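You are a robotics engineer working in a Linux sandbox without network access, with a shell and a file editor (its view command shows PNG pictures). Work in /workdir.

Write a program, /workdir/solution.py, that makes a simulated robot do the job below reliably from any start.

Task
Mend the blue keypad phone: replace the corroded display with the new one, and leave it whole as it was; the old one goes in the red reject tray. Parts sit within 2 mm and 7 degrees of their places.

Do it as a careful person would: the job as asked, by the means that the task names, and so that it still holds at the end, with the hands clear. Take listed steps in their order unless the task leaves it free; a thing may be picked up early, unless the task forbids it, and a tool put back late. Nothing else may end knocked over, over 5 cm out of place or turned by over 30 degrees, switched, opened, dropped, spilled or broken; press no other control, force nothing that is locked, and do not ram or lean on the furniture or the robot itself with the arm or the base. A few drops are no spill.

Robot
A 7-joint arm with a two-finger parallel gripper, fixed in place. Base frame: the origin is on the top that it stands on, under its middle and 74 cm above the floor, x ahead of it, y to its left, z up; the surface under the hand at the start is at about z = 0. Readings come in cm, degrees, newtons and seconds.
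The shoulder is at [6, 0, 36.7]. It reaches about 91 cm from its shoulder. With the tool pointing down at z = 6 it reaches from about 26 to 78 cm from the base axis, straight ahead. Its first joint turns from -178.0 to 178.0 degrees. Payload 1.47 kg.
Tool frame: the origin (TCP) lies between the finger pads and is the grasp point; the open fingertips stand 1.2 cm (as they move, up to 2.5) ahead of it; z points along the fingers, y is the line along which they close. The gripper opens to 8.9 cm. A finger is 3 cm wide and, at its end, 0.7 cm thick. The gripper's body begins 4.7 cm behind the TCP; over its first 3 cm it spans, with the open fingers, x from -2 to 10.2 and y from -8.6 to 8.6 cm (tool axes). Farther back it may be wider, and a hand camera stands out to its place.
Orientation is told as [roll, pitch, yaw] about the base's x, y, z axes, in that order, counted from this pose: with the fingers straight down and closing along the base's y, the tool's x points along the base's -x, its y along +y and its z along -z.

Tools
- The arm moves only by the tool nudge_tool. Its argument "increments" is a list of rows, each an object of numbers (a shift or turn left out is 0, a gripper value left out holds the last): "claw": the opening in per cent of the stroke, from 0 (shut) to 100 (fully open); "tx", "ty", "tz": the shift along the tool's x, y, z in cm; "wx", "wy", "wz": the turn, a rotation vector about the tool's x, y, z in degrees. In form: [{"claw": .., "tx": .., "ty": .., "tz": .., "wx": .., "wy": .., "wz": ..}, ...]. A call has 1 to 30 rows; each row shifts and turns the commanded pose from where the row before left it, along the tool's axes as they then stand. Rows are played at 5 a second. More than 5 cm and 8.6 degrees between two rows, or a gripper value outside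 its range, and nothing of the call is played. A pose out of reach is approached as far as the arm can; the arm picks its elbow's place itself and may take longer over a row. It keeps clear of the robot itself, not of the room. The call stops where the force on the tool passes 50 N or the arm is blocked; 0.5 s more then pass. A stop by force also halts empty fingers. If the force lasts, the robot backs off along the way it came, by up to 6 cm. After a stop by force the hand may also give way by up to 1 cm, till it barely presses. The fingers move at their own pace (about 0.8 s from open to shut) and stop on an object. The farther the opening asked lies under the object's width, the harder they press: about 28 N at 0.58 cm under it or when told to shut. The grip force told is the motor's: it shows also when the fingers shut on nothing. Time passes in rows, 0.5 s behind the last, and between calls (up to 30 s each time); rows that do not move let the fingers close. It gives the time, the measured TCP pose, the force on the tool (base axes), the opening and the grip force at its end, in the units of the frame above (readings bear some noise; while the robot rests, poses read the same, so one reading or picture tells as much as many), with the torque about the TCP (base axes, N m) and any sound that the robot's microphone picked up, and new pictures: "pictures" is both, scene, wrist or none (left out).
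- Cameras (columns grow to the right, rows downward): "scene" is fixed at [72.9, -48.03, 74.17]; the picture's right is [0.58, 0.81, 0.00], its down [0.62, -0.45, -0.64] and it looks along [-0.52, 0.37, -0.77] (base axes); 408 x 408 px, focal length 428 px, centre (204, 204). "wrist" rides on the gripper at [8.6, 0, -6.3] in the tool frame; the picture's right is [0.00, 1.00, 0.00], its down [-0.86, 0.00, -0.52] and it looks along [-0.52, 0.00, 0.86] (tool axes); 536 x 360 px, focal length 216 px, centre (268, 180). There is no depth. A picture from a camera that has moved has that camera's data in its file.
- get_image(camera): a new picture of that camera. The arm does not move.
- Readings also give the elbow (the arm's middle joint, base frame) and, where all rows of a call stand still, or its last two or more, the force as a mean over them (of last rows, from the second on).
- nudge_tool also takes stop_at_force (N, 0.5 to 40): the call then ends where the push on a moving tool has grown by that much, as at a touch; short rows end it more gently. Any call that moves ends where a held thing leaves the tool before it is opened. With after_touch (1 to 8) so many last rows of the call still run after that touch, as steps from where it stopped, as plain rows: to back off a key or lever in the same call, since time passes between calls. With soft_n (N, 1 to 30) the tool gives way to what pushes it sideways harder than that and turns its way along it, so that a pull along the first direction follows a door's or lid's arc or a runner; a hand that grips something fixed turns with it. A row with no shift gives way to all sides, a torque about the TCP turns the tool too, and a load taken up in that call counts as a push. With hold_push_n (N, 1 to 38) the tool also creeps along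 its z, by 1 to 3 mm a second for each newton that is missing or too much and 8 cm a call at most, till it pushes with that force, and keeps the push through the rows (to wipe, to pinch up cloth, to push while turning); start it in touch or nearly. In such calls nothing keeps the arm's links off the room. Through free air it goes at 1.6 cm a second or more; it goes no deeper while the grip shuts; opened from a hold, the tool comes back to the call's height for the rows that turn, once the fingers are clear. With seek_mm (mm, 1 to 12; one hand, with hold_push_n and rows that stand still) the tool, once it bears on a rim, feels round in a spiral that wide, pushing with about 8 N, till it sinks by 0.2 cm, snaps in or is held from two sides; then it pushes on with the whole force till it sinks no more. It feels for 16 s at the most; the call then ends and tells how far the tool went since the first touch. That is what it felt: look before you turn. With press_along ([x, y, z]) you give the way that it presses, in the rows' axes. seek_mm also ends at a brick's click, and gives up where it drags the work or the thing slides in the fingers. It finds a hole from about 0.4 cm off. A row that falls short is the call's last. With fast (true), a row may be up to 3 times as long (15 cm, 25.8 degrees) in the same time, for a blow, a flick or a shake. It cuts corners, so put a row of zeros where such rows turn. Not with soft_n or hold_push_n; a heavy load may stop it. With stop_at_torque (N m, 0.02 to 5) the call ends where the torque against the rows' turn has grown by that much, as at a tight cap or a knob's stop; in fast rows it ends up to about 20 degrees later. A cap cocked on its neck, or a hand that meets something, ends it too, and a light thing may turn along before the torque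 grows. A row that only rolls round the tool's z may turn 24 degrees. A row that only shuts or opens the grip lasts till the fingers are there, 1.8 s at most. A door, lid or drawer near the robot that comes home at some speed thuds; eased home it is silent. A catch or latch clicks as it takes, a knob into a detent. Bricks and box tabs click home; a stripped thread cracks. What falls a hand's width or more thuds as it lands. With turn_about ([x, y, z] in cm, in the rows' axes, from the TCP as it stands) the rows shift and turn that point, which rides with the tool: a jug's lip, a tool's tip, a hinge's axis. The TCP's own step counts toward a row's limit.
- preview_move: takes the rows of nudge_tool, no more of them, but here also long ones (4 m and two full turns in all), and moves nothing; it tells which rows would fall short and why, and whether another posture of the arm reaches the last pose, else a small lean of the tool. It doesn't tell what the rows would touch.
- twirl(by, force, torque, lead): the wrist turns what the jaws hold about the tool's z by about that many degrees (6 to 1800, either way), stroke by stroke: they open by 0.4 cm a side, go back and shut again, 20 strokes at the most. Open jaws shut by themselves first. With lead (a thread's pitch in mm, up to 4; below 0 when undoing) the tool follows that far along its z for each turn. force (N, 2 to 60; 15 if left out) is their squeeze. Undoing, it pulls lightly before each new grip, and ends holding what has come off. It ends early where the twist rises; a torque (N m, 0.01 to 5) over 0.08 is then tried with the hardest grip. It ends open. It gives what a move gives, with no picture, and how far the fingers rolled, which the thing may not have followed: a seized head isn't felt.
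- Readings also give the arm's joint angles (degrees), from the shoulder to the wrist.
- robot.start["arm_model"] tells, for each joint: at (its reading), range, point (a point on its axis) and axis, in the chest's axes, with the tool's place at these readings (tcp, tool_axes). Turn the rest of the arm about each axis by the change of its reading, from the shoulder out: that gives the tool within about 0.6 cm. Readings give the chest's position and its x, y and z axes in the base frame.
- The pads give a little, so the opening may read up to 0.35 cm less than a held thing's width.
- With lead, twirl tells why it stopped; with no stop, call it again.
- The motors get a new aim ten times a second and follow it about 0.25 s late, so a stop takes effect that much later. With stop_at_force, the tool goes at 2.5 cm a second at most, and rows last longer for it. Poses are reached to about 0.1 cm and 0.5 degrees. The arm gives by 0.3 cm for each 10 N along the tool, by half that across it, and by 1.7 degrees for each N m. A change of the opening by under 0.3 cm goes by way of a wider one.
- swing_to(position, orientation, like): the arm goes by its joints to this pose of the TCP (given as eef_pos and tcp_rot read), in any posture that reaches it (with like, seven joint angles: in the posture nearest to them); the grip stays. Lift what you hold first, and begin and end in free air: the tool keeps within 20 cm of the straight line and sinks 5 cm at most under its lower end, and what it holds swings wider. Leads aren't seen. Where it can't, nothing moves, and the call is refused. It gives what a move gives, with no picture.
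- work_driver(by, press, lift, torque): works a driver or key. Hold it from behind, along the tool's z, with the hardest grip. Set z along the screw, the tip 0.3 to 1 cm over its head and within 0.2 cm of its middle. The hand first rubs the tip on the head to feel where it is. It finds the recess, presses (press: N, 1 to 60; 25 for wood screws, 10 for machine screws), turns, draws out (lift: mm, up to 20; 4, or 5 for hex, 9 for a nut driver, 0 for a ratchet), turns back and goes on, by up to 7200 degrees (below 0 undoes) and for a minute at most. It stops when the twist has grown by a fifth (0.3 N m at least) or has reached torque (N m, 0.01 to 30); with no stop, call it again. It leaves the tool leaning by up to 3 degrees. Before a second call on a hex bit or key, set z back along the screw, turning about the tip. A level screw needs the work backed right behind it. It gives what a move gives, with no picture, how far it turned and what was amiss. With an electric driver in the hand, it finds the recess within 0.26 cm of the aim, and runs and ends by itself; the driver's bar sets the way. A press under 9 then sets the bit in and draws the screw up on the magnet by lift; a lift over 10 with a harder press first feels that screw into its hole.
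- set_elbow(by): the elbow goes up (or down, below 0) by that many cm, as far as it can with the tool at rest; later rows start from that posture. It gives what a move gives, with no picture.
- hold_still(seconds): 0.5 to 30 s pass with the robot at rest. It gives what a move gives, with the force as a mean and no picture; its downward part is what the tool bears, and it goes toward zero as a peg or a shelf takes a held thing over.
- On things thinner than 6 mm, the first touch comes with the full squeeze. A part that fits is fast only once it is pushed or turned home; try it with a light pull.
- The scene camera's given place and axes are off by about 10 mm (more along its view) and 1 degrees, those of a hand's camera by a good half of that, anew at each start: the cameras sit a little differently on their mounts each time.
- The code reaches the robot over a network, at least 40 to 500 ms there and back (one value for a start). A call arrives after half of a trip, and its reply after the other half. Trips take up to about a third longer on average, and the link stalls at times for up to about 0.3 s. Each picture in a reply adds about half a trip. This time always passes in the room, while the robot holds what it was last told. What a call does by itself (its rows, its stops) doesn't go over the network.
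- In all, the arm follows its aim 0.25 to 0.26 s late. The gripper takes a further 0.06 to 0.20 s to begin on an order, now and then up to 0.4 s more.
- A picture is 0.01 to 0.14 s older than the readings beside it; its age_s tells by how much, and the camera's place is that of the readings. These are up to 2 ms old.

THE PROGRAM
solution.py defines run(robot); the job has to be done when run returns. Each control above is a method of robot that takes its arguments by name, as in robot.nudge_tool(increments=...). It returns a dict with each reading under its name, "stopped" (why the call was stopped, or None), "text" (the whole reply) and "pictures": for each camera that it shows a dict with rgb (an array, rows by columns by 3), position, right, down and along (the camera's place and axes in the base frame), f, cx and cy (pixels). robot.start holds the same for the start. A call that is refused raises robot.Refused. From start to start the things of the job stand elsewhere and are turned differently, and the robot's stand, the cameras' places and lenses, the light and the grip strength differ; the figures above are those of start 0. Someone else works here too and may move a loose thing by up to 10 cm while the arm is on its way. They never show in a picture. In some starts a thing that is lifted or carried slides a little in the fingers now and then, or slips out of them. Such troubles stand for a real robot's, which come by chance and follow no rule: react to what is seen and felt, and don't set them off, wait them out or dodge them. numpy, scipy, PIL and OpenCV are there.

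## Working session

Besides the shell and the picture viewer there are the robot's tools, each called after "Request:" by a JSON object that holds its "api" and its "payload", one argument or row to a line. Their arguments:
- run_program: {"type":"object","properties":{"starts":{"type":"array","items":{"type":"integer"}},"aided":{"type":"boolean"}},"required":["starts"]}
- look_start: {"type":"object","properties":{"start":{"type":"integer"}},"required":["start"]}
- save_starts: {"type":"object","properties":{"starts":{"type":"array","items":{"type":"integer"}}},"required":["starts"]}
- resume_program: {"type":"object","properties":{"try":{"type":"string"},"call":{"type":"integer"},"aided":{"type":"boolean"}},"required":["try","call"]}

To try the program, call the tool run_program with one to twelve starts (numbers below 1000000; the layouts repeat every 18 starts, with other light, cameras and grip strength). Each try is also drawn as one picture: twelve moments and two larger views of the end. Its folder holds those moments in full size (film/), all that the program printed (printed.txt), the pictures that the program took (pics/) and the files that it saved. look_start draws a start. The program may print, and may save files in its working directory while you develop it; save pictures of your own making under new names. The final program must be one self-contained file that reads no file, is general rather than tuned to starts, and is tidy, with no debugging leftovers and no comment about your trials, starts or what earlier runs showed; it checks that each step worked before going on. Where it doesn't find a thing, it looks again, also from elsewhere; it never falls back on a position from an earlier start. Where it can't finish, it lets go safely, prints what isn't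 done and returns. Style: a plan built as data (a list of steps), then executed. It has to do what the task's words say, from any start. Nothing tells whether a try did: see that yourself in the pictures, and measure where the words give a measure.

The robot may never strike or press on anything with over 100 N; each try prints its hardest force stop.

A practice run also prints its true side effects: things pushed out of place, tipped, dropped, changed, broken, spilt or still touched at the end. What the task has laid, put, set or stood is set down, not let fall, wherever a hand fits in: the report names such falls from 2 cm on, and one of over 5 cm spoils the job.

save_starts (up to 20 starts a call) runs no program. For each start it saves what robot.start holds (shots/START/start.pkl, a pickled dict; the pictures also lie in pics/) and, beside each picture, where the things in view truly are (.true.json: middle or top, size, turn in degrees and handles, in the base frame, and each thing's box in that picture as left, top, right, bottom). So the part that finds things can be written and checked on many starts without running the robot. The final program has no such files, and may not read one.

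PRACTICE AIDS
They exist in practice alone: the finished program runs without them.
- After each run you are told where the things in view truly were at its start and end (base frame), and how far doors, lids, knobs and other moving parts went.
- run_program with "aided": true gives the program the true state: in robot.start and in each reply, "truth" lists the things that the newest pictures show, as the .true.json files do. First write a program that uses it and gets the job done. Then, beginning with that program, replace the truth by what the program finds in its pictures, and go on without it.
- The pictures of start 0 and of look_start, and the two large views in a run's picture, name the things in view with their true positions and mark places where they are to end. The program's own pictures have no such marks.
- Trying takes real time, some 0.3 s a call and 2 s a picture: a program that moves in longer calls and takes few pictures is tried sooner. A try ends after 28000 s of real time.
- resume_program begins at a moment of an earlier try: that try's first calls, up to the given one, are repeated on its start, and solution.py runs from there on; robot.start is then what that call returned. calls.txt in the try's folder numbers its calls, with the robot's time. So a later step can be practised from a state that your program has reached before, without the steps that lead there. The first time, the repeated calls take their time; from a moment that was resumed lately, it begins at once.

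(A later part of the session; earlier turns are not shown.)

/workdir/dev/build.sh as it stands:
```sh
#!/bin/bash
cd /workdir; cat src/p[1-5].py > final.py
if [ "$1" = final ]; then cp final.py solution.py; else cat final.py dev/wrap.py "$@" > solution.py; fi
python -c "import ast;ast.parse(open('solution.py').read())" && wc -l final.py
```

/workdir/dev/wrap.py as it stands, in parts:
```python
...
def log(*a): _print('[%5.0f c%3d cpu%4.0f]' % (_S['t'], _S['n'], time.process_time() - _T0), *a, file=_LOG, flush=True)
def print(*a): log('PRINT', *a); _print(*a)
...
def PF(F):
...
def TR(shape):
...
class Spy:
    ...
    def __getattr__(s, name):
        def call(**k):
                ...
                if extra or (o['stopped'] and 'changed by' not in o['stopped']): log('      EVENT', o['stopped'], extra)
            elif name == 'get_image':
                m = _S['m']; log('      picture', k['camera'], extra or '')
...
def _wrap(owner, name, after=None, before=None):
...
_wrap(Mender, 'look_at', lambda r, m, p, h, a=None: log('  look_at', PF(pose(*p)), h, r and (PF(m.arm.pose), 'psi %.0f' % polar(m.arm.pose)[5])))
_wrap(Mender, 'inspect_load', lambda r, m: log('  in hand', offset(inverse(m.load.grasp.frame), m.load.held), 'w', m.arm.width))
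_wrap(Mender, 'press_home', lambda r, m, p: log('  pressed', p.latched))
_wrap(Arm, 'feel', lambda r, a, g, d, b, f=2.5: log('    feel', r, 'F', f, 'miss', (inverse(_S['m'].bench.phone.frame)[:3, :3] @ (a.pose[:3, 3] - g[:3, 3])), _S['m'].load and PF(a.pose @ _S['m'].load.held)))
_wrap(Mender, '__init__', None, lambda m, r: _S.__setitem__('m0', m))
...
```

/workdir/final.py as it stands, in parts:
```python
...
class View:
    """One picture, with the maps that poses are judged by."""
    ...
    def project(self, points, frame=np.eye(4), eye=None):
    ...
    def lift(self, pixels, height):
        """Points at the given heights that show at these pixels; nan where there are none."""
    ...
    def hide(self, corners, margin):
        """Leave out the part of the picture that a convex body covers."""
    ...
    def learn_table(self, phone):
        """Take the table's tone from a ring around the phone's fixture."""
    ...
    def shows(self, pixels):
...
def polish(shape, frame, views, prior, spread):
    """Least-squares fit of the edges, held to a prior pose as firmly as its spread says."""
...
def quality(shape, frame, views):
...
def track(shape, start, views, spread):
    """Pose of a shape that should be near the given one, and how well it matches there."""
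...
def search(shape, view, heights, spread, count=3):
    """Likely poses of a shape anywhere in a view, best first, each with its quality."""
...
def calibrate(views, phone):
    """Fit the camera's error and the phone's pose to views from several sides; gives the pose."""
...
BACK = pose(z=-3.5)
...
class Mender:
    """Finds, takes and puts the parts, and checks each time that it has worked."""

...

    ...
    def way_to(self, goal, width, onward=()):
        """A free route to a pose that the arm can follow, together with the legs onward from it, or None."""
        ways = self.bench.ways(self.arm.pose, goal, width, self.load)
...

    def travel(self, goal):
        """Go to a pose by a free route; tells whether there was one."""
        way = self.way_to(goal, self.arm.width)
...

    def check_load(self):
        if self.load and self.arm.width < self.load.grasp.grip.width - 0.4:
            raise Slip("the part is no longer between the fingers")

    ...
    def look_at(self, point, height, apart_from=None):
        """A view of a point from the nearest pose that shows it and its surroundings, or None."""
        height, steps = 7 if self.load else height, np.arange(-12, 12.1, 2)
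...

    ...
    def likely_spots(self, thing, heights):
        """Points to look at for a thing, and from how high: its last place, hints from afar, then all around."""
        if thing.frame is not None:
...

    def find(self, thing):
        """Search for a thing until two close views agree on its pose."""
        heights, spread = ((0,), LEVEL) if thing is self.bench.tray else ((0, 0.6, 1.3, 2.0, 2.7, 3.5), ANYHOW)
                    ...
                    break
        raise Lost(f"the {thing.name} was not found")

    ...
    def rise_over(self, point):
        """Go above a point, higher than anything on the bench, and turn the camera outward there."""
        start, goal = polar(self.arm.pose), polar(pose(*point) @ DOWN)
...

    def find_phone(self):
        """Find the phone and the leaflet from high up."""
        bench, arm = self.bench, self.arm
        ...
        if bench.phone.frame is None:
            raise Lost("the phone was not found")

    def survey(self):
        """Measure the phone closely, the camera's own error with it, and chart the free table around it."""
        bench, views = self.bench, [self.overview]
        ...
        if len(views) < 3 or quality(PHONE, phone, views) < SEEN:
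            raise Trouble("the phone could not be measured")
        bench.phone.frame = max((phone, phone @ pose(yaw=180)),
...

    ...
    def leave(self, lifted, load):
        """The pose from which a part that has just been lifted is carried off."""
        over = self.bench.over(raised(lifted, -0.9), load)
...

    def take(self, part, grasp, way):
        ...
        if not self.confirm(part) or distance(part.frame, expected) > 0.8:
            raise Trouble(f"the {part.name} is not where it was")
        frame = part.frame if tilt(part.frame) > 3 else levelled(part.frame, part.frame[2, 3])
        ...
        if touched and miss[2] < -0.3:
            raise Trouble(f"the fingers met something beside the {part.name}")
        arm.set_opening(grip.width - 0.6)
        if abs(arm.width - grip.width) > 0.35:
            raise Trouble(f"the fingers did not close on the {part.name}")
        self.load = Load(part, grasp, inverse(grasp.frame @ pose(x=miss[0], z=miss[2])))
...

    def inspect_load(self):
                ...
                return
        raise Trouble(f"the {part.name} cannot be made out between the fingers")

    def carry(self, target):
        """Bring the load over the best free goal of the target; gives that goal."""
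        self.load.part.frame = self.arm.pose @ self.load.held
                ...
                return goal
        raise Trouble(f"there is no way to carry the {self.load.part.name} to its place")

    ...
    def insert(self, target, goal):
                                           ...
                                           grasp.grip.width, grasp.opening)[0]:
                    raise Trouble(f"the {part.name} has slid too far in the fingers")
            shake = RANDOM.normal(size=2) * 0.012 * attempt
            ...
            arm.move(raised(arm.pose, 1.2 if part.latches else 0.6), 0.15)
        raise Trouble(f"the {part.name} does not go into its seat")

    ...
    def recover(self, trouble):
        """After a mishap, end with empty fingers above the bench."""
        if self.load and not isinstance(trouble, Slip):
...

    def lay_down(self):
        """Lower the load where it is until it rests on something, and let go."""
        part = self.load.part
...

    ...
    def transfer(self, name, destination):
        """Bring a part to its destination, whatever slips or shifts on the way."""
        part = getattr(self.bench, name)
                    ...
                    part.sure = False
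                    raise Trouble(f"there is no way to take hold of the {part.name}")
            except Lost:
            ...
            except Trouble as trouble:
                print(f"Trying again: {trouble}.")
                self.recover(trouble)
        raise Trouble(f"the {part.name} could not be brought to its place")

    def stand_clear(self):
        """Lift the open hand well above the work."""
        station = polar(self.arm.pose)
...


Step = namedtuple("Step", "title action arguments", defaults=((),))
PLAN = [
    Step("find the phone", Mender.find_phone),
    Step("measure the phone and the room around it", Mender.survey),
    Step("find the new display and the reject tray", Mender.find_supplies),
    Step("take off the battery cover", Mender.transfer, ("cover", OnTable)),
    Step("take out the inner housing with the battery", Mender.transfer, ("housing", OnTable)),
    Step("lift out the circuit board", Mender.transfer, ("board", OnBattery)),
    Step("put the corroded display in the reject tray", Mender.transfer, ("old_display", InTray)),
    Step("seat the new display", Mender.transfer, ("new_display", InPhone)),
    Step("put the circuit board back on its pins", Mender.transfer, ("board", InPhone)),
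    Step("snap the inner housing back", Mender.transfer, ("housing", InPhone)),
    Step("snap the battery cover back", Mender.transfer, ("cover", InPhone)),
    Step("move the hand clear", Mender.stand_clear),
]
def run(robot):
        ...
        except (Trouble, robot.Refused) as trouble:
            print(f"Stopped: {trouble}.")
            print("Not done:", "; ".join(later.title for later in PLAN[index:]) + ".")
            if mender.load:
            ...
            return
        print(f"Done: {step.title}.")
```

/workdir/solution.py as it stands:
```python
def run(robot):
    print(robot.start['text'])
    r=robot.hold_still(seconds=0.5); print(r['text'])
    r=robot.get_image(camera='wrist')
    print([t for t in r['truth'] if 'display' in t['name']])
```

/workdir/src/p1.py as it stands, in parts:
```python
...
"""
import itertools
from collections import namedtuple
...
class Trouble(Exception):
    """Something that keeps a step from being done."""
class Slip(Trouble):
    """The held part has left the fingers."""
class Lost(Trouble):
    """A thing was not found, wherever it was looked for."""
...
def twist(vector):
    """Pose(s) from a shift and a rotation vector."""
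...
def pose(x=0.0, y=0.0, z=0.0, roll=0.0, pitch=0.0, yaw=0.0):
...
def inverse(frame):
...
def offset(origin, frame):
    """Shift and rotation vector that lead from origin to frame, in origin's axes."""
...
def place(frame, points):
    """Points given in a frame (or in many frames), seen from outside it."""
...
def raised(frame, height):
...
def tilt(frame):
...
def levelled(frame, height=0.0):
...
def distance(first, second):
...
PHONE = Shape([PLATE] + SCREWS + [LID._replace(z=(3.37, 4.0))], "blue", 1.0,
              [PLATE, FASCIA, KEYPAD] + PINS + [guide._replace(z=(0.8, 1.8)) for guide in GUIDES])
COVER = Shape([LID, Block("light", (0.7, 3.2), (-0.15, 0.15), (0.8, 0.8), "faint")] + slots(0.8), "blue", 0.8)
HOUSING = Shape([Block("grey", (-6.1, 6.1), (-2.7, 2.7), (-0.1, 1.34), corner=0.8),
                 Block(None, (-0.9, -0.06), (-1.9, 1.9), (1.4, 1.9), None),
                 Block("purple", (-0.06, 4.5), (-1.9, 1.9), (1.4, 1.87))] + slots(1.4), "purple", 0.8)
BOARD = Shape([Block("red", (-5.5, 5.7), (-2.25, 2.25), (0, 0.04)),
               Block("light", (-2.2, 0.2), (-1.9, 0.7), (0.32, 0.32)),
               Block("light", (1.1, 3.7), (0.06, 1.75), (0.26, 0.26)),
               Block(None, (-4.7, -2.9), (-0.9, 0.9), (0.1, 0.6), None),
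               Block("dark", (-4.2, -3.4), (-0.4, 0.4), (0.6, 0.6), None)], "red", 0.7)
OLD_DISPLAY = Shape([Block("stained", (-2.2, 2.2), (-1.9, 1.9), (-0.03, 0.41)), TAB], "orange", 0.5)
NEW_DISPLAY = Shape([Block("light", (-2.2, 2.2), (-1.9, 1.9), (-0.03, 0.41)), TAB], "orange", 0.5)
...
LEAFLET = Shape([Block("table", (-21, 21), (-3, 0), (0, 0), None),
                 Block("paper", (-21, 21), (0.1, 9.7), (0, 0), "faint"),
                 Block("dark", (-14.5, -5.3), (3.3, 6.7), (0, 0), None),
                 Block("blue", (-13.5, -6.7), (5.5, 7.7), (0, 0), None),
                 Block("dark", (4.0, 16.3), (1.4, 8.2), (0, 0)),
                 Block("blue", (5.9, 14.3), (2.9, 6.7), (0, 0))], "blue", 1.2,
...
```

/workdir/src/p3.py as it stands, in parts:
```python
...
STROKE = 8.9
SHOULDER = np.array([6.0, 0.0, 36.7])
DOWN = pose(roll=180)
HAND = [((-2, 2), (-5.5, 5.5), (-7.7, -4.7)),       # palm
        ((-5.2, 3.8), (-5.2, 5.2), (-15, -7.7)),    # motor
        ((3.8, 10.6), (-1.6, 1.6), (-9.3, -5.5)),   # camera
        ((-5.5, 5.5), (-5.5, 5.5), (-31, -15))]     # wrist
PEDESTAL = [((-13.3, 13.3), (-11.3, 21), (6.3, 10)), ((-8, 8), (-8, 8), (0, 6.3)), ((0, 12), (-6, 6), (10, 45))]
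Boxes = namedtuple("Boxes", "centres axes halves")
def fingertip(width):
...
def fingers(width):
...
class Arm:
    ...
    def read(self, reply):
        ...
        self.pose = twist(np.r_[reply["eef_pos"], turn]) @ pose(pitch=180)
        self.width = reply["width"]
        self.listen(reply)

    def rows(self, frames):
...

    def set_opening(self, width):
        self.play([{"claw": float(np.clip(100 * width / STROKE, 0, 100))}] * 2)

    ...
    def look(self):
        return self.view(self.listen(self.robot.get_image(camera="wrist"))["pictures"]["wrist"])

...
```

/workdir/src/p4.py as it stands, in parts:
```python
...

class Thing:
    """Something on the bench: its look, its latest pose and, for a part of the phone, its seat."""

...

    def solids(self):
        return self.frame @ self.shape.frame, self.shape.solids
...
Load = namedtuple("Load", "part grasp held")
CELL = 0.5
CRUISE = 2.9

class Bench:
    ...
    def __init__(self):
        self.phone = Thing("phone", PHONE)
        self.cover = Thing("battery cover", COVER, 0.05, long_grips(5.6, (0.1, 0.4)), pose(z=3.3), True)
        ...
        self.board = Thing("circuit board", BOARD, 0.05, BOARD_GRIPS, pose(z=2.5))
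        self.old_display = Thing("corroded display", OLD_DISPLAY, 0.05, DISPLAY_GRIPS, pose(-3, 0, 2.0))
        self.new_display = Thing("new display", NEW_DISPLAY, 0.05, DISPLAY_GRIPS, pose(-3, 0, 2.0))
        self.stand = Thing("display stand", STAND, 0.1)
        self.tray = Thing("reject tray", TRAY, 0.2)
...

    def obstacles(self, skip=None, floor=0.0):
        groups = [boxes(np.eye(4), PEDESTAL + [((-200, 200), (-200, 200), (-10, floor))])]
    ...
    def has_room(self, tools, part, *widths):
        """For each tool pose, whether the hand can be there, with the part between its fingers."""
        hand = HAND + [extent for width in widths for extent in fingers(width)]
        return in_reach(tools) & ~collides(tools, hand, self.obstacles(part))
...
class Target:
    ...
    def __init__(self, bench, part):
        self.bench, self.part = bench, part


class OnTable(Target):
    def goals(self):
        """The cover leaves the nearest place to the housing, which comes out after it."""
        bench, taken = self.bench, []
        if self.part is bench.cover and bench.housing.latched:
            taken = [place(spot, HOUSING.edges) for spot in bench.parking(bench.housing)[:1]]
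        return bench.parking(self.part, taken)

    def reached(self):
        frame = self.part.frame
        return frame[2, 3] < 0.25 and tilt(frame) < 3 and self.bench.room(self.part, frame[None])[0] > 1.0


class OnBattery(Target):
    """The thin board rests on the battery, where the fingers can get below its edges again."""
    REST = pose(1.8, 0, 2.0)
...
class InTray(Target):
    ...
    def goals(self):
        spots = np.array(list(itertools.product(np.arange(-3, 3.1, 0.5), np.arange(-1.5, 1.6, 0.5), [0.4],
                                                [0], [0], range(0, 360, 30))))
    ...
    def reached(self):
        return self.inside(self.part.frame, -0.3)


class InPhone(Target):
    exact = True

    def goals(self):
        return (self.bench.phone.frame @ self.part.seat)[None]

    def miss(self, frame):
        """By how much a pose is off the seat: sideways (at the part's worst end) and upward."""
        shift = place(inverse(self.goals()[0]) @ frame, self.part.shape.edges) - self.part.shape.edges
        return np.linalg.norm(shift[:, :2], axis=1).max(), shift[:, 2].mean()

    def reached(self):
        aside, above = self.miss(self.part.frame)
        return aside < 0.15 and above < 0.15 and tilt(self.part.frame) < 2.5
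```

View /workdir/a.png

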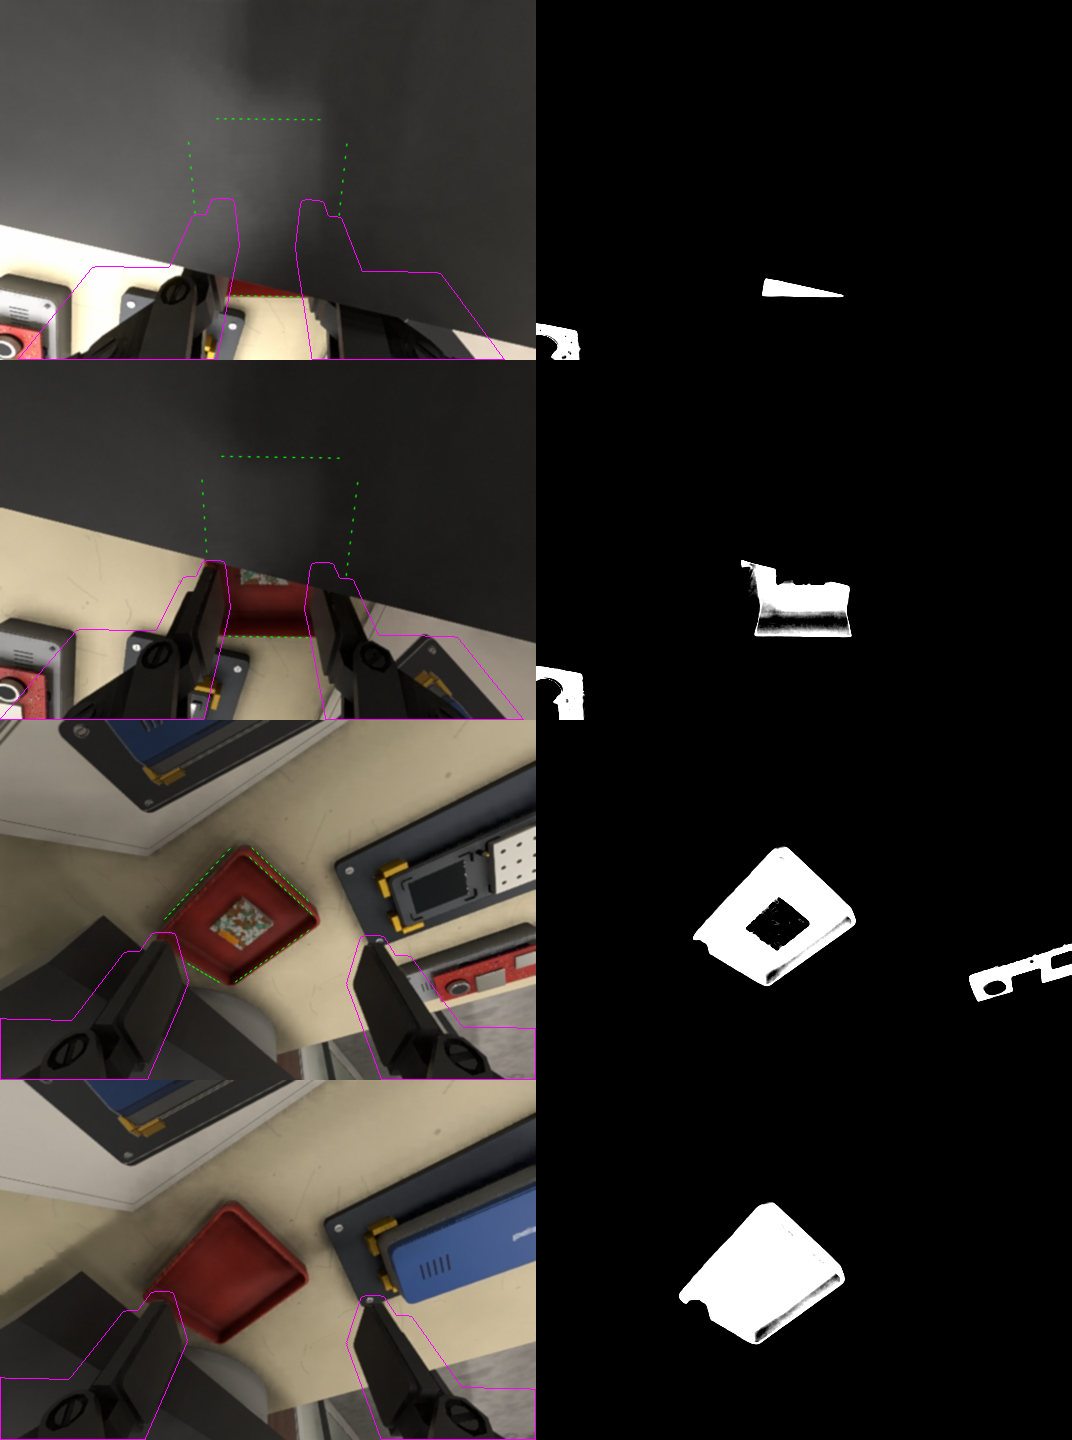

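```bash
cd /workdir && cp -r src dev/src_v1 && python - <<'E'
import re
def sub(f,a,b,n=1):
    s=open(f).read(); assert s.count(a)>=1,(f,a); open(f,'w').write(s.replace(a,b) if n==0 else s.replace(a,b,n))
p3='src/p3.py'
sub(p3,'''PEDESTAL = [''','''SIGHT = [((x - 0.8, x + 0.8), (-1.2, 1.2), (z - 0.8, z + 0.8)) for x, z in ((7, -4.7), (5.5, -3.2), (4, -1.7))]
PEDESTAL = [''')
sub(p3,'''DOWN = pose(roll=180)
''','''DOWN = pose(roll=180)
SINK = np.array([0, 0, -1.0])
''')
sub(p3,'''        self.width = reply["width"]
        self.listen(reply)
''','''        self.width, self.joints = reply["width"], np.array(reply["joint angles"])
        self.listen(reply)
''')
sub(p3,'''    def set_opening(self, width):''','''    def shift(self, vector):
        """The row for a shift that is given in the base frame."""
        return dict(zip(("tx", "ty", "tz"), map(float, vector @ self.pose[:3, :3])))

    def sink(self, depth, force=2.5):
        """Go straight down in steps so small that the hand keeps its line; tells whether it touched."""
        return self.play([self.shift(0.1 * SINK)] * round(depth / 0.1), stop_at_force=force)

    def line_up(self, goal, held):
        """Dip to a goal for the held part from just above, until the part is right on it."""
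        self.move(raised(goal @ inverse(held), 0.3))
        touched = self.sink(0.3)
        for _ in range(6):
            miss = goal[:3, 3] - (self.pose @ held)[:3, 3]
            if touched or np.hypot(*miss[:2]) < 0.035:
                return
            touched = self.play([self.shift(miss * [0.6, 0.6, 1] - 0.3 * SINK)] + [self.shift(0.1 * SINK)] * 3,
                                stop_at_force=2.5)

    def unwind(self):
        """Turn elbow and wrist back into the arm's upright plane, a little at a time, with the tool at rest."""
        bearing, radius, *_, turn = polar(self.pose)
        angles = Rotation.from_matrix((self.pose @ pose(pitch=180))[:3, :3]).as_euler("xyz", degrees=True)
        for _ in range(5 if radius > 21 else 0):
            joints, folds = self.joints, np.cos(np.radians(self.joints))
            change = [bearing, joints[1] * folds[2], 0, joints[3], 0, joints[5] * folds[4], -turn] - joints
            if np.abs(change).max() < 28:
                return
            try:
                self.read(self.robot.swing_to(position=self.pose[:3, 3].tolist(), orientation=angles.tolist(),
                                              like=(joints + change * min(1, 35 / np.abs(change).max())).tolist()))
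            except self.robot.Refused:
                return
            if np.abs(self.joints - joints).max() < 8:
                return

    def set_opening(self, width):''')

p4='src/p4.py'
s=open(p4).read()
a=s.index('class Thing:'); b=s.index('    def solids(self):')
s=s[:a]+'''class Seat:
    """A part's place in the phone, and how the hand camera saw it there from the tool pose that took it out."""

    def __init__(self, frame, latches=False):
        self.frame, self.latches = frame, latches
        self.seen = self.tool = None


class Thing:
    """Something on the bench: its look, its latest pose and, for a part of the phone, its seat."""

    def __init__(self, name, shape, margin=0.05, grips=(), seat=None):
        self.name, self.shape, self.margin = name, shape, margin
        self.grasps, self.seat = list(grasps(grips)), seat
        self.frame = None
        self.sure = self.seated = False

'''+s[b:]
a=s.index('        self.phone = Thing('); b=s.index('        self.stand = Thing(')
s=s[:a]+'''        window = Seat(pose(-3, 0, 2.0))
        self.phone = Thing("phone", PHONE)
        self.cover = Thing("battery cover", COVER, 0.05, long_grips(5.6, (0.1, 0.4)), Seat(pose(z=3.3), True))
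        self.housing = Thing("inner housing", HOUSING, 0.05, long_grips(5.4, (0.4, 0.8)), Seat(pose(z=1.9), True))
        self.board = Thing("circuit board", BOARD, 0.05, BOARD_GRIPS, Seat(pose(z=2.5)))
        self.old_display = Thing("corroded display", OLD_DISPLAY, 0.05, DISPLAY_GRIPS, window)
        self.new_display = Thing("new display", NEW_DISPLAY, 0.05, DISPLAY_GRIPS, window)
'''+s[b:]
s=s.replace('''        """For each tool pose, whether the hand can be there, with the part between its fingers."""
        hand = HAND + [''','''        """For each tool pose, whether the hand can be there and see the part between its fingers."""
        hand = HAND + SIGHT + [''')
s=s.replace('''    def obstacles(self, skip''','''    def resting(self, part, frame):
        """The level pose that a measured one stands for, if the part lies flat on something known; else None."""
        heights = np.array([0, *([TRAY_FLOOR, STAND_TOP, OnBattery.REST[2, 3], part.seat.frame[2, 3]] if part.seat else [])])
        height = heights[np.argmin(np.abs(heights - frame[2, 3]))]
        return levelled(frame, height) if abs(height - frame[2, 3]) < 0.2 and tilt(frame) < 4.5 else None

    def obstacles(self, skip''')
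s=s.replace('CELL = 0.5\n','TRAY_FLOOR, STAND_TOP = 0.4, 1.3\nBACK = pose(z=-3.5)\nCELL = 0.5\n')
s=s.replace('''        self.bench, self.part = bench, part

''','''        self.bench, self.part = bench, part

    def approaches(self, goals, load):
        """Goals at which the hand has room, no two alike, each with the tool pose to carry the load to."""
        bench, grasp = self.bench, load.grasp
        tools = raised(goals @ inverse(load.held), 0.1 if self.exact else 0.6)
        goals = goals[bench.has_room(tools, self.part, grasp.grip.width, grasp.opening)
                      & bench.has_room(tools @ BACK, self.part, grasp.opening)
                      & (self.exact | (np.abs(polar(tools)[:, 5]) < 120))]
        while len(goals):
            goal = goals[0]
            over = bench.over(goal @ inverse(load.held), load)
            if over is not None:
                yield goal, over
            apart = np.linalg.norm(goals[:, :3, 3] - goal[:3, 3], axis=1)
            goals = goals[(apart > 0.9) | (goals[:, :3, 0] @ goal[:3, 0] < 0.9)]

''')
s=s.replace("bench.housing.latched:","bench.housing.seated:")
s=s.replace("np.arange(-1.5, 1.6, 0.5), [0.4],","np.arange(-1.5, 1.6, 0.5), [TRAY_FLOOR],")
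s=s.replace("return self.inside(self.part.frame, -0.3)","return self.inside(self.part.frame, -0.3) and self.part.frame[2, 3] > TRAY_FLOOR / 2")
a=s.index('class InPhone')
s=s[:a]+'''class InPhone(Target):
    exact = True

    def goals(self):
        return (self.bench.phone.frame @ self.part.seat.frame)[None]

    def miss(self, frame):
        """By how much a pose is off the seat: sideways and upward at the worst point, and upward on average."""
        edges = self.part.shape.edges
        shift = place(inverse(self.part.seat.seen) @ frame, edges) - edges
        return np.linalg.norm(shift[:, :2], axis=1).max(), shift[:, 2].max(), shift[:, 2].mean()

    def reached(self):
        return self.part.seated
'''
open(p4,'w').write(s)
E
cat > src/p5.py <<'E'


# ---------------------------------------------------------------- the job

SEEN, GLIMPSED = 0.62, 0.4
# How far a thing may be from where it is believed to be: three shifts and three turns.
FLAT = (0.5, 0.5, 0.01, 0.1, 0.1, 3)
LEVEL = (0.8, 0.8, 0.05, 0.3, 0.3, 6)
BETWEEN = (0.2, 0.1, 0.1, 1, 2, 1)
SLID = (0.6, 0.1, 0.4, 1.5, 8, 1.5)
NEARBY = (0.3, 0.3, 0.15, 1.5, 1.5, 2.5)
ANYHOW = (0.6, 0.6, 0.6, 8, 8, 6)


class Mender:
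    """Finds, takes and puts the parts, and checks each time that it has worked."""

    def __init__(self, robot):
        self.arm, self.bench = Arm(robot), Bench()
        self.first_pose = self.arm.pose
        self.first_view = self.overview = self.arm.view(robot.start["pictures"]["wrist"])
        self.scene_view = View(robot.start["pictures"]["scene"], self.arm.scene)
        self.load = None

    # ---- getting about

    def way_to(self, goal, width, onward=()):
        """A free route to a pose that the arm can follow, together with the legs onward from it, or None."""
        ways = self.bench.ways(self.arm.pose, goal, width, self.load)
        return next((way for way in itertools.islice(ways, 0, 7, 3) if self.arm.can_drive([*way, *onward])), None)

    def drive(self, way):
        self.arm.drive(way, 2.5 if self.load else 4.5)
        self.check_load()
        if not self.load:
            self.arm.unwind()

    def travel(self, goal):
        """Go to a pose by a free route; tells whether there was one."""
        way = self.way_to(goal, self.arm.width)
        if way is not None:
            self.drive(way)
        return way is not None

    def check_load(self):
        if self.load and self.arm.width < self.load.grasp.grip.width - 0.4:
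            raise Slip("the part is no longer between the fingers")

    # ---- looking

    def look(self, hide_load=True):
        view = self.arm.look()
        if self.bench.leaflet.frame is not None:
            view.hide(self.bench.leaflet.corners(), 2)
        if self.load and hide_load:
            view.hide(place(self.arm.pose @ self.load.held, self.load.part.shape.edges), 6)
        return view

    def look_at(self, point, height, apart_from=None):
        """A view of a point from the nearest pose that shows it and its surroundings, or None."""
        height, steps = 7 if self.load else height, np.arange(-12, 12.1, 2)
        spots = np.array(list(itertools.product(point[0] + steps, point[1] + steps, [height],
                                                [0], [0], range(0, 360, 30))))
        tools = twist(spots) @ DOWN
        eyes = tools @ inverse(self.first_pose) @ self.first_view.frame
        around = point + np.array([(x, y, 0) for x in (-4, 0, 4) for y in (-4, 0, 4)])
        pixels = self.first_view.project(around, eye=eyes)
        hidden = 1 - self.first_view.shows(pixels.reshape(-1, 2)).reshape(len(tools), -1).mean(axis=1)
        cost = (np.linalg.norm(eyes[:, :3, 3] - point, axis=1) + 20 * hidden + np.abs(polar(tools)[:, 5]) / 30
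                + np.linalg.norm(pixels[:, 4] - self.first_view.centre, axis=1) / 40)
        usable = self.bench.passable(tools, STROKE, self.load) & (hidden < 0.5)
        if apart_from is not None:
            usable &= np.linalg.norm(eyes[:, :3, 3] - apart_from.frame[:3, 3], axis=1) > 8
        rays = twist(np.c_[np.linspace(point, eyes[usable, :3, 3], 12)[3:].reshape(-1, 3),
                           np.zeros((9 * usable.sum(), 3))])
        usable[usable] = ~collides(rays, [((-1, 1),) * 3], self.bench.obstacles()).reshape(9, -1)[1:].any(axis=0)
        if not self.load:
            self.arm.set_opening(STROKE)
        for tool in tools[usable][np.argsort(cost[usable])][:40:5]:
            if self.travel(tool):
                return self.look()
        return None

    def confirm(self, thing, view):
        """Whether a view shows a thing about where it is believed to be; corrects its pose if so."""
        frame, score = track(thing.shape, thing.frame, [view], NEARBY if thing.seat else LEVEL)
        thing.sure = score > SEEN
        if thing.sure:
            self.note(thing, frame, [view])
        return thing.sure

    def note(self, thing, frame, views):
        """Take a measured pose as the thing's own, made exact in height where it lies flat."""
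        bench, flat = self.bench, self.bench.resting(thing, frame)
        if flat is not None:
            frame = levelled(polish(thing.shape, flat, views, flat, np.array(FLAT)), flat[2, 3])
        thing.frame, thing.sure = frame, True
        if thing is bench.new_display and frame[2, 3] == STAND_TOP:
            bench.stand.frame = levelled(frame)

    def close_up(self, part, expected):
        """Pose of a part that is between the fingers.  Seen from there, it always has the same small error."""
        view = self.look(hide_load=False)
        frame, score = track(part.shape, expected, [view], BETWEEN)
        if score < 0.9 or np.abs(offset(expected, frame) / BETWEEN).max() > 1.5:
            frame, score = max((frame, score), track(part.shape, expected, [view], SLID), key=lambda fit: fit[1])
            frame = polish(part.shape, frame, [view], frame, np.array(BETWEEN))
        if score < SEEN:
            raise Trouble(f"the {part.name} cannot be made out between the fingers")
        return frame

    def likely_spots(self, thing, heights):
        """Points to look at for a thing, and from how high: its last place, hints from afar, then all around."""
        if thing.frame is not None:
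            yield thing.frame[:3, 3], 10
        afar = self.arm.look_from_afar()
        if self.bench.leaflet.frame is not None:
            afar.hide(self.bench.leaflet.corners(), 2)
        for view in (afar, self.overview):
            for frame, score in search(thing.shape, view, heights, LEVEL, 2)[:1]:
                if score > GLIMPSED:
                    yield frame[:3, 3], 10
        for spot in ((0, 0), (17, 3), (-20, 0), (0, -12), (-20, -12), (17, -12), (20, 14), (-35, 0), (30, 0)):
            yield place(self.bench.phone.frame, np.array([[*spot, 0]]))[0], 18

    def find(self, thing):
        """Search for a thing until two close views agree on its pose."""
        heights, spread = ((0, 0.6, 1.3, 2.0, 2.7, 3.5), ANYHOW) if thing.seat else ((0,), LEVEL)
        for point, height in self.likely_spots(thing, heights):
            for _ in range(3):
                first = self.look_at(point, height)
                found = search(thing.shape, first, heights, spread) if first else []
                if not found or found[0][1] < GLIMPSED:
                    break
                moved = np.linalg.norm(found[0][0][:2, 3] - point[:2])
                point, was_close, height = found[0][0][:3, 3], height == 10 and moved < 4, 10
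                if was_close:
                    second = self.look_at(point, height, first)
                    views = [first, second] if second else [first]
                    found += search(thing.shape, second, heights, spread, 2) if second else []
                    frame, score = max((track(thing.shape, frame, views, spread) for frame, _ in found),
                                       key=lambda fit: fit[1])
                    if score > SEEN:
                        return self.note(thing, track(thing.shape, frame, views, np.multiply(spread, 0.5))[0], views)
                    break
        raise Lost(f"the {thing.name} was not found")

    # ---- the first look round

    def rise_over(self, point):
        """Go above a point, higher than anything on the bench, and turn the camera outward there."""
        start, goal = polar(self.arm.pose), polar(pose(*point) @ DOWN)
        up = np.r_[start[0], max(start[1], 31), max(start[2], 32), start[3:]]
        across = np.r_[goal[0], max(goal[1], 31), up[2:]]
        self.drive(legs([start, up, across, np.r_[across[:2], 32, 0, 0, 0]]))

    def find_phone(self):
        """Find the phone and the leaflet from high up."""
        bench, arm = self.bench, self.arm
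        hints = [hint for view in (self.first_view, self.scene_view) for hint in search(PHONE, view, [0], LEVEL, 2)]
        frame, score = max(hints, key=lambda hint: hint[1], default=(None, 0))
        self.rise_over(frame[:3, 3] if score > SEEN else self.scene_view.lift(self.scene_view.centre[None], 0)[0])
        overhead = arm.pose
        for turn in (0, 70, -70):
            arm.move(overhead @ pose(yaw=turn), 4)
            view = arm.look()
            for thing in (bench.phone, bench.leaflet):
                found = search(thing.shape, view, [0], LEVEL, 4) if thing.frame is None else []
                if found and found[0][1] > 0.68:
                    thing.frame = levelled(found[0][0])
                    if thing is bench.phone:
                        self.overview = view
                        view.learn_table(thing.frame)
                        self.scene_view.learn_table(thing.frame)
            if bench.phone.frame is not None and bench.leaflet.frame is not None:
                break
        if bench.phone.frame is None:
            raise Lost("the phone was not found")

    def survey(self):
        """Measure the phone closely, the camera's own error with it, and chart the free table around it."""
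        bench, views = self.bench, [self.overview]
        bearing, radius = polar(bench.phone.frame @ DOWN)[:2]
        for aside, out, height, turn in ((0, 5, 19, 0), (-2, 2, 11, 90), (0, 2, 9, 0), (2, 2, 11, -90)):
            station = np.array([bearing + np.degrees(aside / radius), max(radius, 22) + out, height, 0, 0, turn])
            if self.travel(from_polar(station)):
                views.append(self.arm.look())
        phone = calibrate(views, bench.phone.frame)
        if len(views) < 3 or quality(PHONE, phone, views) < SEEN:
            raise Trouble("the phone could not be measured")
        bench.phone.frame = max((phone, phone @ pose(yaw=180)),
                                key=lambda frame: quality(COVER, frame @ bench.cover.seat.frame, views[1:]))
        for part in (bench.cover, bench.housing, bench.board, bench.old_display):
            part.frame = bench.phone.frame @ part.seat.frame
            part.sure = part.seated = True
        if bench.leaflet.frame is not None:
            bench.leaflet.frame = levelled(track(LEAFLET, bench.leaflet.frame, views, LEVEL)[0])
        for view in views:
            bench.chart(view)
            if bench.leaflet.frame is not None:
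                view.hide(bench.leaflet.corners(), 2)

    def find_supplies(self):
        for thing in (self.bench.new_display, self.bench.tray):
            self.find(thing)

    # ---- taking

    def choose(self, part, target):
        """The best grasp with which the part can be taken and brought to the target, and the way to it."""
        bench, goals = self.bench, target.goals()

        def cost(grasp):
            other_side = target.exact and (goals[0] @ grasp.frame)[:3, 0] @ part.seat.tool[:3, 0] < 0
            return grasp.grip.cost + abs(polar(part.frame @ grasp.frame)[5]) / 60 + 3 * other_side

        for grasp in sorted((grasp for grasp in part.grasps if fits_phone(grasp.grip) or not target.exact), key=cost):
            tool, load = part.frame @ grasp.frame, Load(part, grasp, inverse(grasp.frame))
            approach, lifted = line(tool @ BACK, tool, 0.5), raised(tool, 1.2)
            if not (bench.has_room(approach, part, grasp.opening).all() and in_reach(lifted[None])[0]
                    and bench.has_room(tool[None], part, grasp.grip.width)[0]):
                continue
            places = list(itertools.islice(target.approaches(goals, load), 4))
            way = self.way_to(tool @ BACK, grasp.opening, [approach, lifted[None]]) if places else None
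            for goal, over in places if way is not None else ():
                carry = next(bench.ways(self.leave(lifted, load), over, grasp.grip.width, load), None)
                if carry is not None and self.arm.can_drive([*way, *carry, (goal @ grasp.frame)[None]]):
                    return grasp, way
        return None

    def leave(self, lifted, load):
        """The pose from which a part that has just been lifted is carried off."""
        over = self.bench.over(raised(lifted, -0.9), load)
        return lifted if over is None else over

    def take(self, part, grasp, way):
        """Go to the part, look at it once more, grip it and lift it."""
        arm, grip, expected = self.arm, grasp.grip, part.frame
        arm.set_opening(grasp.opening)
        self.drive(way)
        if not self.confirm(part, self.look()) or distance(part.frame, expected) > 0.8:
            raise Trouble(f"the {part.name} is not where it was")
        tool, part.sure = part.frame @ grasp.frame, False
        arm.move(tool @ pose(z=-2.0))
        touched = arm.feel(tool, tool[:3, 2], 0.4 if grip.feel else 0.05)
        miss = offset(tool, arm.pose)
        if touched and miss[2] < -0.3:
            raise Trouble(f"the fingers met something beside the {part.name}")
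        if part.seat.seen is None:
            part.seat.seen, part.seat.tool = self.close_up(part, part.frame), tool
        part.seated = False
        arm.set_opening(grip.width - 0.6)
        if abs(arm.width - grip.width) > 0.35:
            arm.set_opening(grasp.opening)
            raise Trouble(f"the fingers did not close on the {part.name}")
        self.load = Load(part, grasp, inverse(grasp.frame @ pose(x=miss[0], z=miss[2])))
        arm.move(raised(arm.pose, 1.2), 0.12)
        self.check_load()
        arm.move(self.leave(arm.pose, self.load), 0.5)

    # ---- putting

    def carry(self, target):
        """Bring the load over the best free goal of the target; gives that goal."""
        self.load.part.frame = self.arm.pose @ self.load.held
        for goal, over in itertools.islice(target.approaches(target.goals(), self.load), 6):
            if self.travel(over):
                return goal
        raise Trouble(f"there is no way to carry the {self.load.part.name} to its place")

    def put(self, target):
        """Set the load down at the target, where things may have been moved meanwhile, and let go of it."""
        bench, part = self.bench, self.load.part
        for _ in range(3):
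            goal = self.carry(target)
            if target.base is bench.tray:
                before = bench.tray.frame
                if not self.confirm(bench.tray, self.look()):
                    self.find(bench.tray)
                if distance(before, bench.tray.frame) > 0.5:
                    continue
            tool = goal @ inverse(self.load.held)
            touched = self.arm.feel(tool, SINK, 0.6)
            self.check_load()
            if touched and self.arm.pose[2, 3] < tool[2, 3] + 0.7:
                self.release()
                self.arm.move(self.arm.pose @ BACK, 0.7)
                self.confirm(part, self.look())
                return
            self.arm.move(raised(tool, CRUISE + 0.2))
            for thing in [target.base] if target.base else [bench.tray, bench.new_display]:
                if thing is not part:
                    self.find(thing)
        raise Trouble(f"the {part.name} could not be set down")

    def release(self):
        part, grasp, held = self.load
        part.frame, self.load = self.arm.pose @ held, None
        self.arm.set_opening(grasp.opening)

    def fit(self, target):
        """Put the load into its seat in the phone, and check that it lies there as it did, and has latched."""
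        arm, part, snaps = self.arm, self.load.part, self.arm.snaps
        self.carry(target)
        self.insert(target)
        if part.seat.latches and arm.snaps == snaps:
            arm.sink(0.7, 12)
        self.release()
        part.frame = self.close_up(part, part.frame)
        aside, above, _ = target.miss(part.frame)
        arm.move(arm.pose @ BACK, 0.7)
        part.sure = self.confirm(part, self.look())
        if not part.seat.latches:
            part.seated = aside < 0.17 and above < 0.11
        elif aside < 0.25 and above < 0.6:
            part.seated = arm.snaps > snaps or self.press_home(part)
        if not part.seated:
            raise Trouble(f"the {part.name} does not lie in its seat")

    def insert(self, target):
        """Lower the load into its seat, at spots farther and farther from the aim until it goes all the way."""
        arm, (part, grasp, _) = self.arm, self.load
        clear, play = (1.0, 0.35) if part.seat.latches else (0.5, 0.075)
        for attempt in range(14):
            held = inverse(arm.pose) @ self.close_up(part, arm.pose @ self.load.held)
            self.load = Load(part, grasp, held)
            goal = part.seat.seen @ pose(yaw=137.5 * attempt) @ pose(0.045 * attempt ** 0.5) @ pose(yaw=-137.5 * attempt)
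            if not self.bench.has_room(raised(goal @ inverse(held), 0.15)[None], part, grasp.grip.width, grasp.opening)[0]:
                raise Trouble(f"the {part.name} has slid too far in the fingers")
            arm.line_up(raised(goal, clear), held)
            arm.sink(clear + 0.4)
            self.check_load()
            if target.miss(arm.pose @ held)[2] < play:
                return
            arm.move(raised(arm.pose, clear + 0.2), 0.15)
        raise Trouble(f"the {part.name} does not go into its seat")

    def press_home(self, part):
        """Press a part down with the shut fingertips; tells whether its latches snapped."""
        arm, snaps, top = self.arm, self.arm.snaps, part.shape.solids[:, 2, 1].max()
        tool = min((part.seat.seen @ pose(z=top + fingertip(0), yaw=side) @ DOWN for side in (0, 180)),
                   key=lambda tool: abs(polar(tool)[5]))
        if self.travel(raised(tool, 2.0)):
            arm.set_opening(0)
            for force in (20, 32):
                if arm.snaps == snaps:
                    arm.feel(tool, SINK, 1.6, force)
            arm.move(raised(tool, 2.0))
        return arm.snaps > snaps

    # ---- mishaps

    def resting_place(self, part):
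        return (OnBattery if part is self.bench.board else OnTable)(self.bench, part)

    def lay_down(self):
        """Lower the load where it is until it rests on something, and let go."""
        self.arm.feel(raised(self.arm.pose, -(self.arm.pose @ self.load.held)[2, 3]), SINK, 0.3)
        self.release()

    def recover(self, trouble):
        """After a mishap, end with empty fingers above the bench."""
        if self.load:
            part = self.load.part
            try:
                if not isinstance(trouble, Slip):
                    return self.put(self.resting_place(part))
            except Slip:
                pass
            except Trouble:
                with contextlib.suppress(Trouble):
                    if self.load:
                        self.lay_down()
            if self.load:
                self.release()
            part.frame, part.sure = levelled(part.frame), False
        for _ in range(2):
            with contextlib.suppress(Trouble):
                return self.arm.move(self.arm.pose @ pose(z=min(0, max(-3.5, self.arm.pose[2, 3] - 9))))

    # ---- the steps

    def transfer(self, name, destination):
        """Bring a part to its destination, whatever slips or shifts on the way."""
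        part = getattr(self.bench, name)
        target = destination(self.bench, part)
        for _ in range(14):
            try:
                if not (part.sure or part.seated):
                    self.find(part)
                if target.reached():
                    return
                for stop in (target, self.resting_place(part)):
                    choice = self.choose(part, stop)
                    if choice:
                        self.take(part, *choice)
                        (self.fit if stop.exact else self.put)(stop)
                        break
                else:
                    part.sure = False
                    raise Trouble(f"there is no way to take hold of the {part.name}")
            except Lost:
                raise
            except Trouble as trouble:
                print(f"Trying again: {trouble}.")
                self.recover(trouble)
        raise Trouble(f"the {part.name} could not be brought to its place")

    def stand_clear(self):
        """Lift the open hand well above the work."""
        station = polar(self.arm.pose)
        self.arm.set_opening(STROKE)
        self.travel(from_polar(np.r_[station[0], max(station[1], 28), max(station[2], 18), 0, 0, 0]))


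Step = namedtuple("Step", "title action arguments", defaults=((),))
PLAN = [
    Step("find the phone", Mender.find_phone),
    Step("measure the phone and the room around it", Mender.survey),
    Step("find the new display and the reject tray", Mender.find_supplies),
    Step("take off the battery cover", Mender.transfer, ("cover", OnTable)),
    Step("take out the inner housing with the battery", Mender.transfer, ("housing", OnTable)),
    Step("lift out the circuit board", Mender.transfer, ("board", OnBattery)),
    Step("put the corroded display in the reject tray", Mender.transfer, ("old_display", InTray)),
    Step("seat the new display", Mender.transfer, ("new_display", InPhone)),
    Step("put the circuit board back on its pins", Mender.transfer, ("board", InPhone)),
    Step("snap the inner housing back", Mender.transfer, ("housing", InPhone)),
    Step("snap the battery cover back", Mender.transfer, ("cover", InPhone)),
    Step("move the hand clear", Mender.stand_clear),
]


def run(robot):
    mender = Mender(robot)
    for index, step in enumerate(PLAN):
        try:
            step.action(mender, *step.arguments)
        except (Trouble, robot.Refused) as trouble:
            print(f"Stopped: {trouble}.")
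            print("Not done:", "; ".join(later.title for later in PLAN[index:]) + ".")
            with contextlib.suppress(Trouble, robot.Refused):
                mender.recover(trouble)
            return
        print(f"Done: {step.title}.")
E
sed -i 's/^import itertools/import contextlib\nimport itertools/' src/p1.py
python - <<'E'
s=open('/workdir/dev/wrap.py').read()
a=s.index("_wrap(Mender, 'inspect_load'"); b=s.index("_wrap(Arm, 'feel'")
s=s[:a]+'''_wrap(Mender, 'close_up', lambda r, m, p, e: log('  close_up', offset(e, r), 'vs seen', p.seat.seen is not None and offset(p.seat.seen, r), 'in tool', offset(m.arm.pose @ DOWN, r), 'w', m.arm.width))
_wrap(Mender, 'press_home', lambda r, m, p: log('  pressed', r))
_wrap(Mender, 'note', lambda r, m, t, f, v: log('    noted', t.name, PF(t.frame), TR(t.shape)))
_wrap(Mender, 'drive', lambda r, m, w: log('      joints', m.arm.joints.round()))
_wrap(InPhone, 'miss', lambda r, t, f: log('    miss', np.array(r), offset(t.part.seat.seen, f)))
_wrap(Arm, 'line_up', lambda r, a, g, h: log('    lined', offset(g, a.pose @ h)))
_wrap(Arm, 'sink', lambda r, a, d, f=2.5: d > .31 and log('    sink', r, 'F', f, 'z %.2f' % a.pose[2, 3]))
'''+s[b:]
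s=s.replace("""            elif name == 'get_image':""","""            elif name == 'swing_to': log('      swing', np.array(k['like']).round(), np.array(o['joint angles']).round(), extra or '')
            elif name == 'get_image':""")
open('/workdir/dev/wrap.py','w').write(s)
E
cat > dev/show.sh <<'E'
#!/bin/bash
# brief log of runs matching $1
for d in /workdir/runs/$1*; do echo "=== $d"; grep -v "picture\|  track\|  search\|joints\|look_at\|Done:" $d/log.txt | sed 's/np.float64//g; s/ cpu *[0-9]*\]/]/; s/  */ /g' | cut -c1-${2:-200}; done
E
chmod +x dev/show.sh; dev/build.sh
```

```text
1406 final.py
```

Request:
{"api": "run_program", "payload": {
  "starts": [16,2],
  "aided": true
}}

```text
start 16: the program ran to its end; ended at 464 s after 369 calls; force stops 0; side effects: none; picture: runs/031_start16/film.png
truly, at the start (base frame, cm): new display middle [56.5, 7.8, 1.6], turned -32.0 degrees; phone fascia middle [35.0, 10.0, 2.2], turned 0.0 degrees; grey inner housing middle [35.0, 10.0, 2.7], turned 0.0 degrees; blue battery cover middle [35.0, 10.0, 3.7], turned 0.0 degrees; tray top [16.5, 14.2, 0.4], turned 15.0 degrees; leaflet middle [35.0, 32.4, 13.3], turned 0.0 degrees; small parts board middle [56.5, 7.8, 0.7], turned -32.0 degrees; red reject tray middle [16.5, 14.2, 1.0], turned 15.0 degrees
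truly, at the end (base frame, cm): phone fascia middle [35.0, 10.0, 2.2], turned 0.0 degrees; grey inner housing middle [35.0, 10.0, 2.7], turned 0.0 degrees; blue battery cover middle [35.0, 10.0, 3.7], turned 0.0 degrees; corroded display middle [18.4, 15.9, 0.7], turned -164.0 degrees; tray top [16.5, 14.6, 0.4], turned 16.0 degrees; leaflet middle [35.0, 32.4, 13.3], turned 0.0 degrees; red reject tray middle [16.5, 14.6, 1.0], turned 16.0 degrees; small parts board middle [56.5, 7.8, 0.7], turned -32.0 degrees
Done: find the phone.
Done: measure the phone and the room around it.
Done: find the new display and the reject tray.
Done: take off the battery cover.
Done: take out the inner housing with the battery.
Done: lift out the circuit board.
Done: put the corroded display in the reject tray.
Trying again: the new display does not go into its seat.
Done: seat the new display.
Done: put the circuit board back on its pins.
Done: snap the inner housing back.
Trying again: the battery cover is not where it was.
Done: snap the battery cover back.
Done: move the hand clear.

start 2: the program ran to its end; ended at 405 s after 408 calls; force stops 0; side effects: none; picture: runs/031_start2/film.png
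truly, at the start (base frame, cm): new display middle [-7.5, -15.8, 1.6], turned 146.0 degrees; phone fascia middle [10.6, -24.7, 2.2], turned 135.0 degrees; grey inner housing middle [10.6, -24.7, 2.7], turned 135.0 degrees; blue battery cover middle [10.6, -24.7, 3.7], turned 135.0 degrees; tray top [23.9, -41.2, 0.4], turned 167.0 degrees; leaflet middle [-3.8, -41.8, 13.3], turned 135.0 degrees; red reject tray middle [23.9, -41.2, 1.0], turned 167.0 degrees; small parts board middle [-7.5, -15.8, 0.7], turned 146.0 degrees
truly, at the end (base frame, cm): keypad middle [8.8, -22.9, 2.2], turned 135.0 degrees; new display middle [-7.5, -15.8, 1.6], turned 146.0 degrees; red circuit board middle [18.7, -16.2, 2.2], turned 136.0 degrees; round speaker middle [21.5, -18.9, 2.4], turned 135.0 degrees; purple keypad-phone battery middle [18.9, -16.2, 1.7], turned 135.0 degrees; phone fascia middle [10.6, -24.7, 2.2], turned 135.0 degrees; grey inner housing middle [20.2, -17.4, 0.9], turned 135.0 degrees; blue battery cover middle [31.9, -29.0, 0.4], turned 135.0 degrees; corroded display middle [23.7, -41.4, 0.7], turned 137.0 degrees; tray top [23.9, -41.2, 0.4], turned 167.0 degrees; small parts board middle [-7.5, -15.8, 0.7], turned 146.0 degrees; leaflet middle [-3.8, -41.8, 13.3], turned 135.0 degrees; red reject tray middle [23.9, -41.2, 1.0], turned 167.0 degrees
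Done: find the phone.
Done: measure the phone and the room around it.
Done: find the new display and the reject tray.
Done: take off the battery cover.
Done: take out the inner housing with the battery.
Done: lift out the circuit board.
Done: put the corroded display in the reject tray.
Trying again: there is no way to take hold of the new display.
Trying again: the hand did not get where it was sent.
Trying again: there is no way to take hold of the new display.
Trying again: there is no way to take hold of the new display.
Trying again: there is no way to take hold of the new display.
Trying again: there is no way to take hold of the new display.
Trying again: there is no way to take hold of the new display.
Trying again: there is no way to take hold of the new display.
Trying again: there is no way to take hold of the new display.
Trying again: there is no way to take hold of the new display.
Trying again: there is no way to take hold of the new display.
Trying again: there is no way to take hold of the new display.
Trying again: there is no way to take hold of the new display.
Trying again: there is no way to take hold of the new display.
Stopped: the new display could not be brought to its place.
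Not done: seat the new display; put the circuit board back on its pins; snap the inner housing back; snap the battery cover back; move the hand clear.
```

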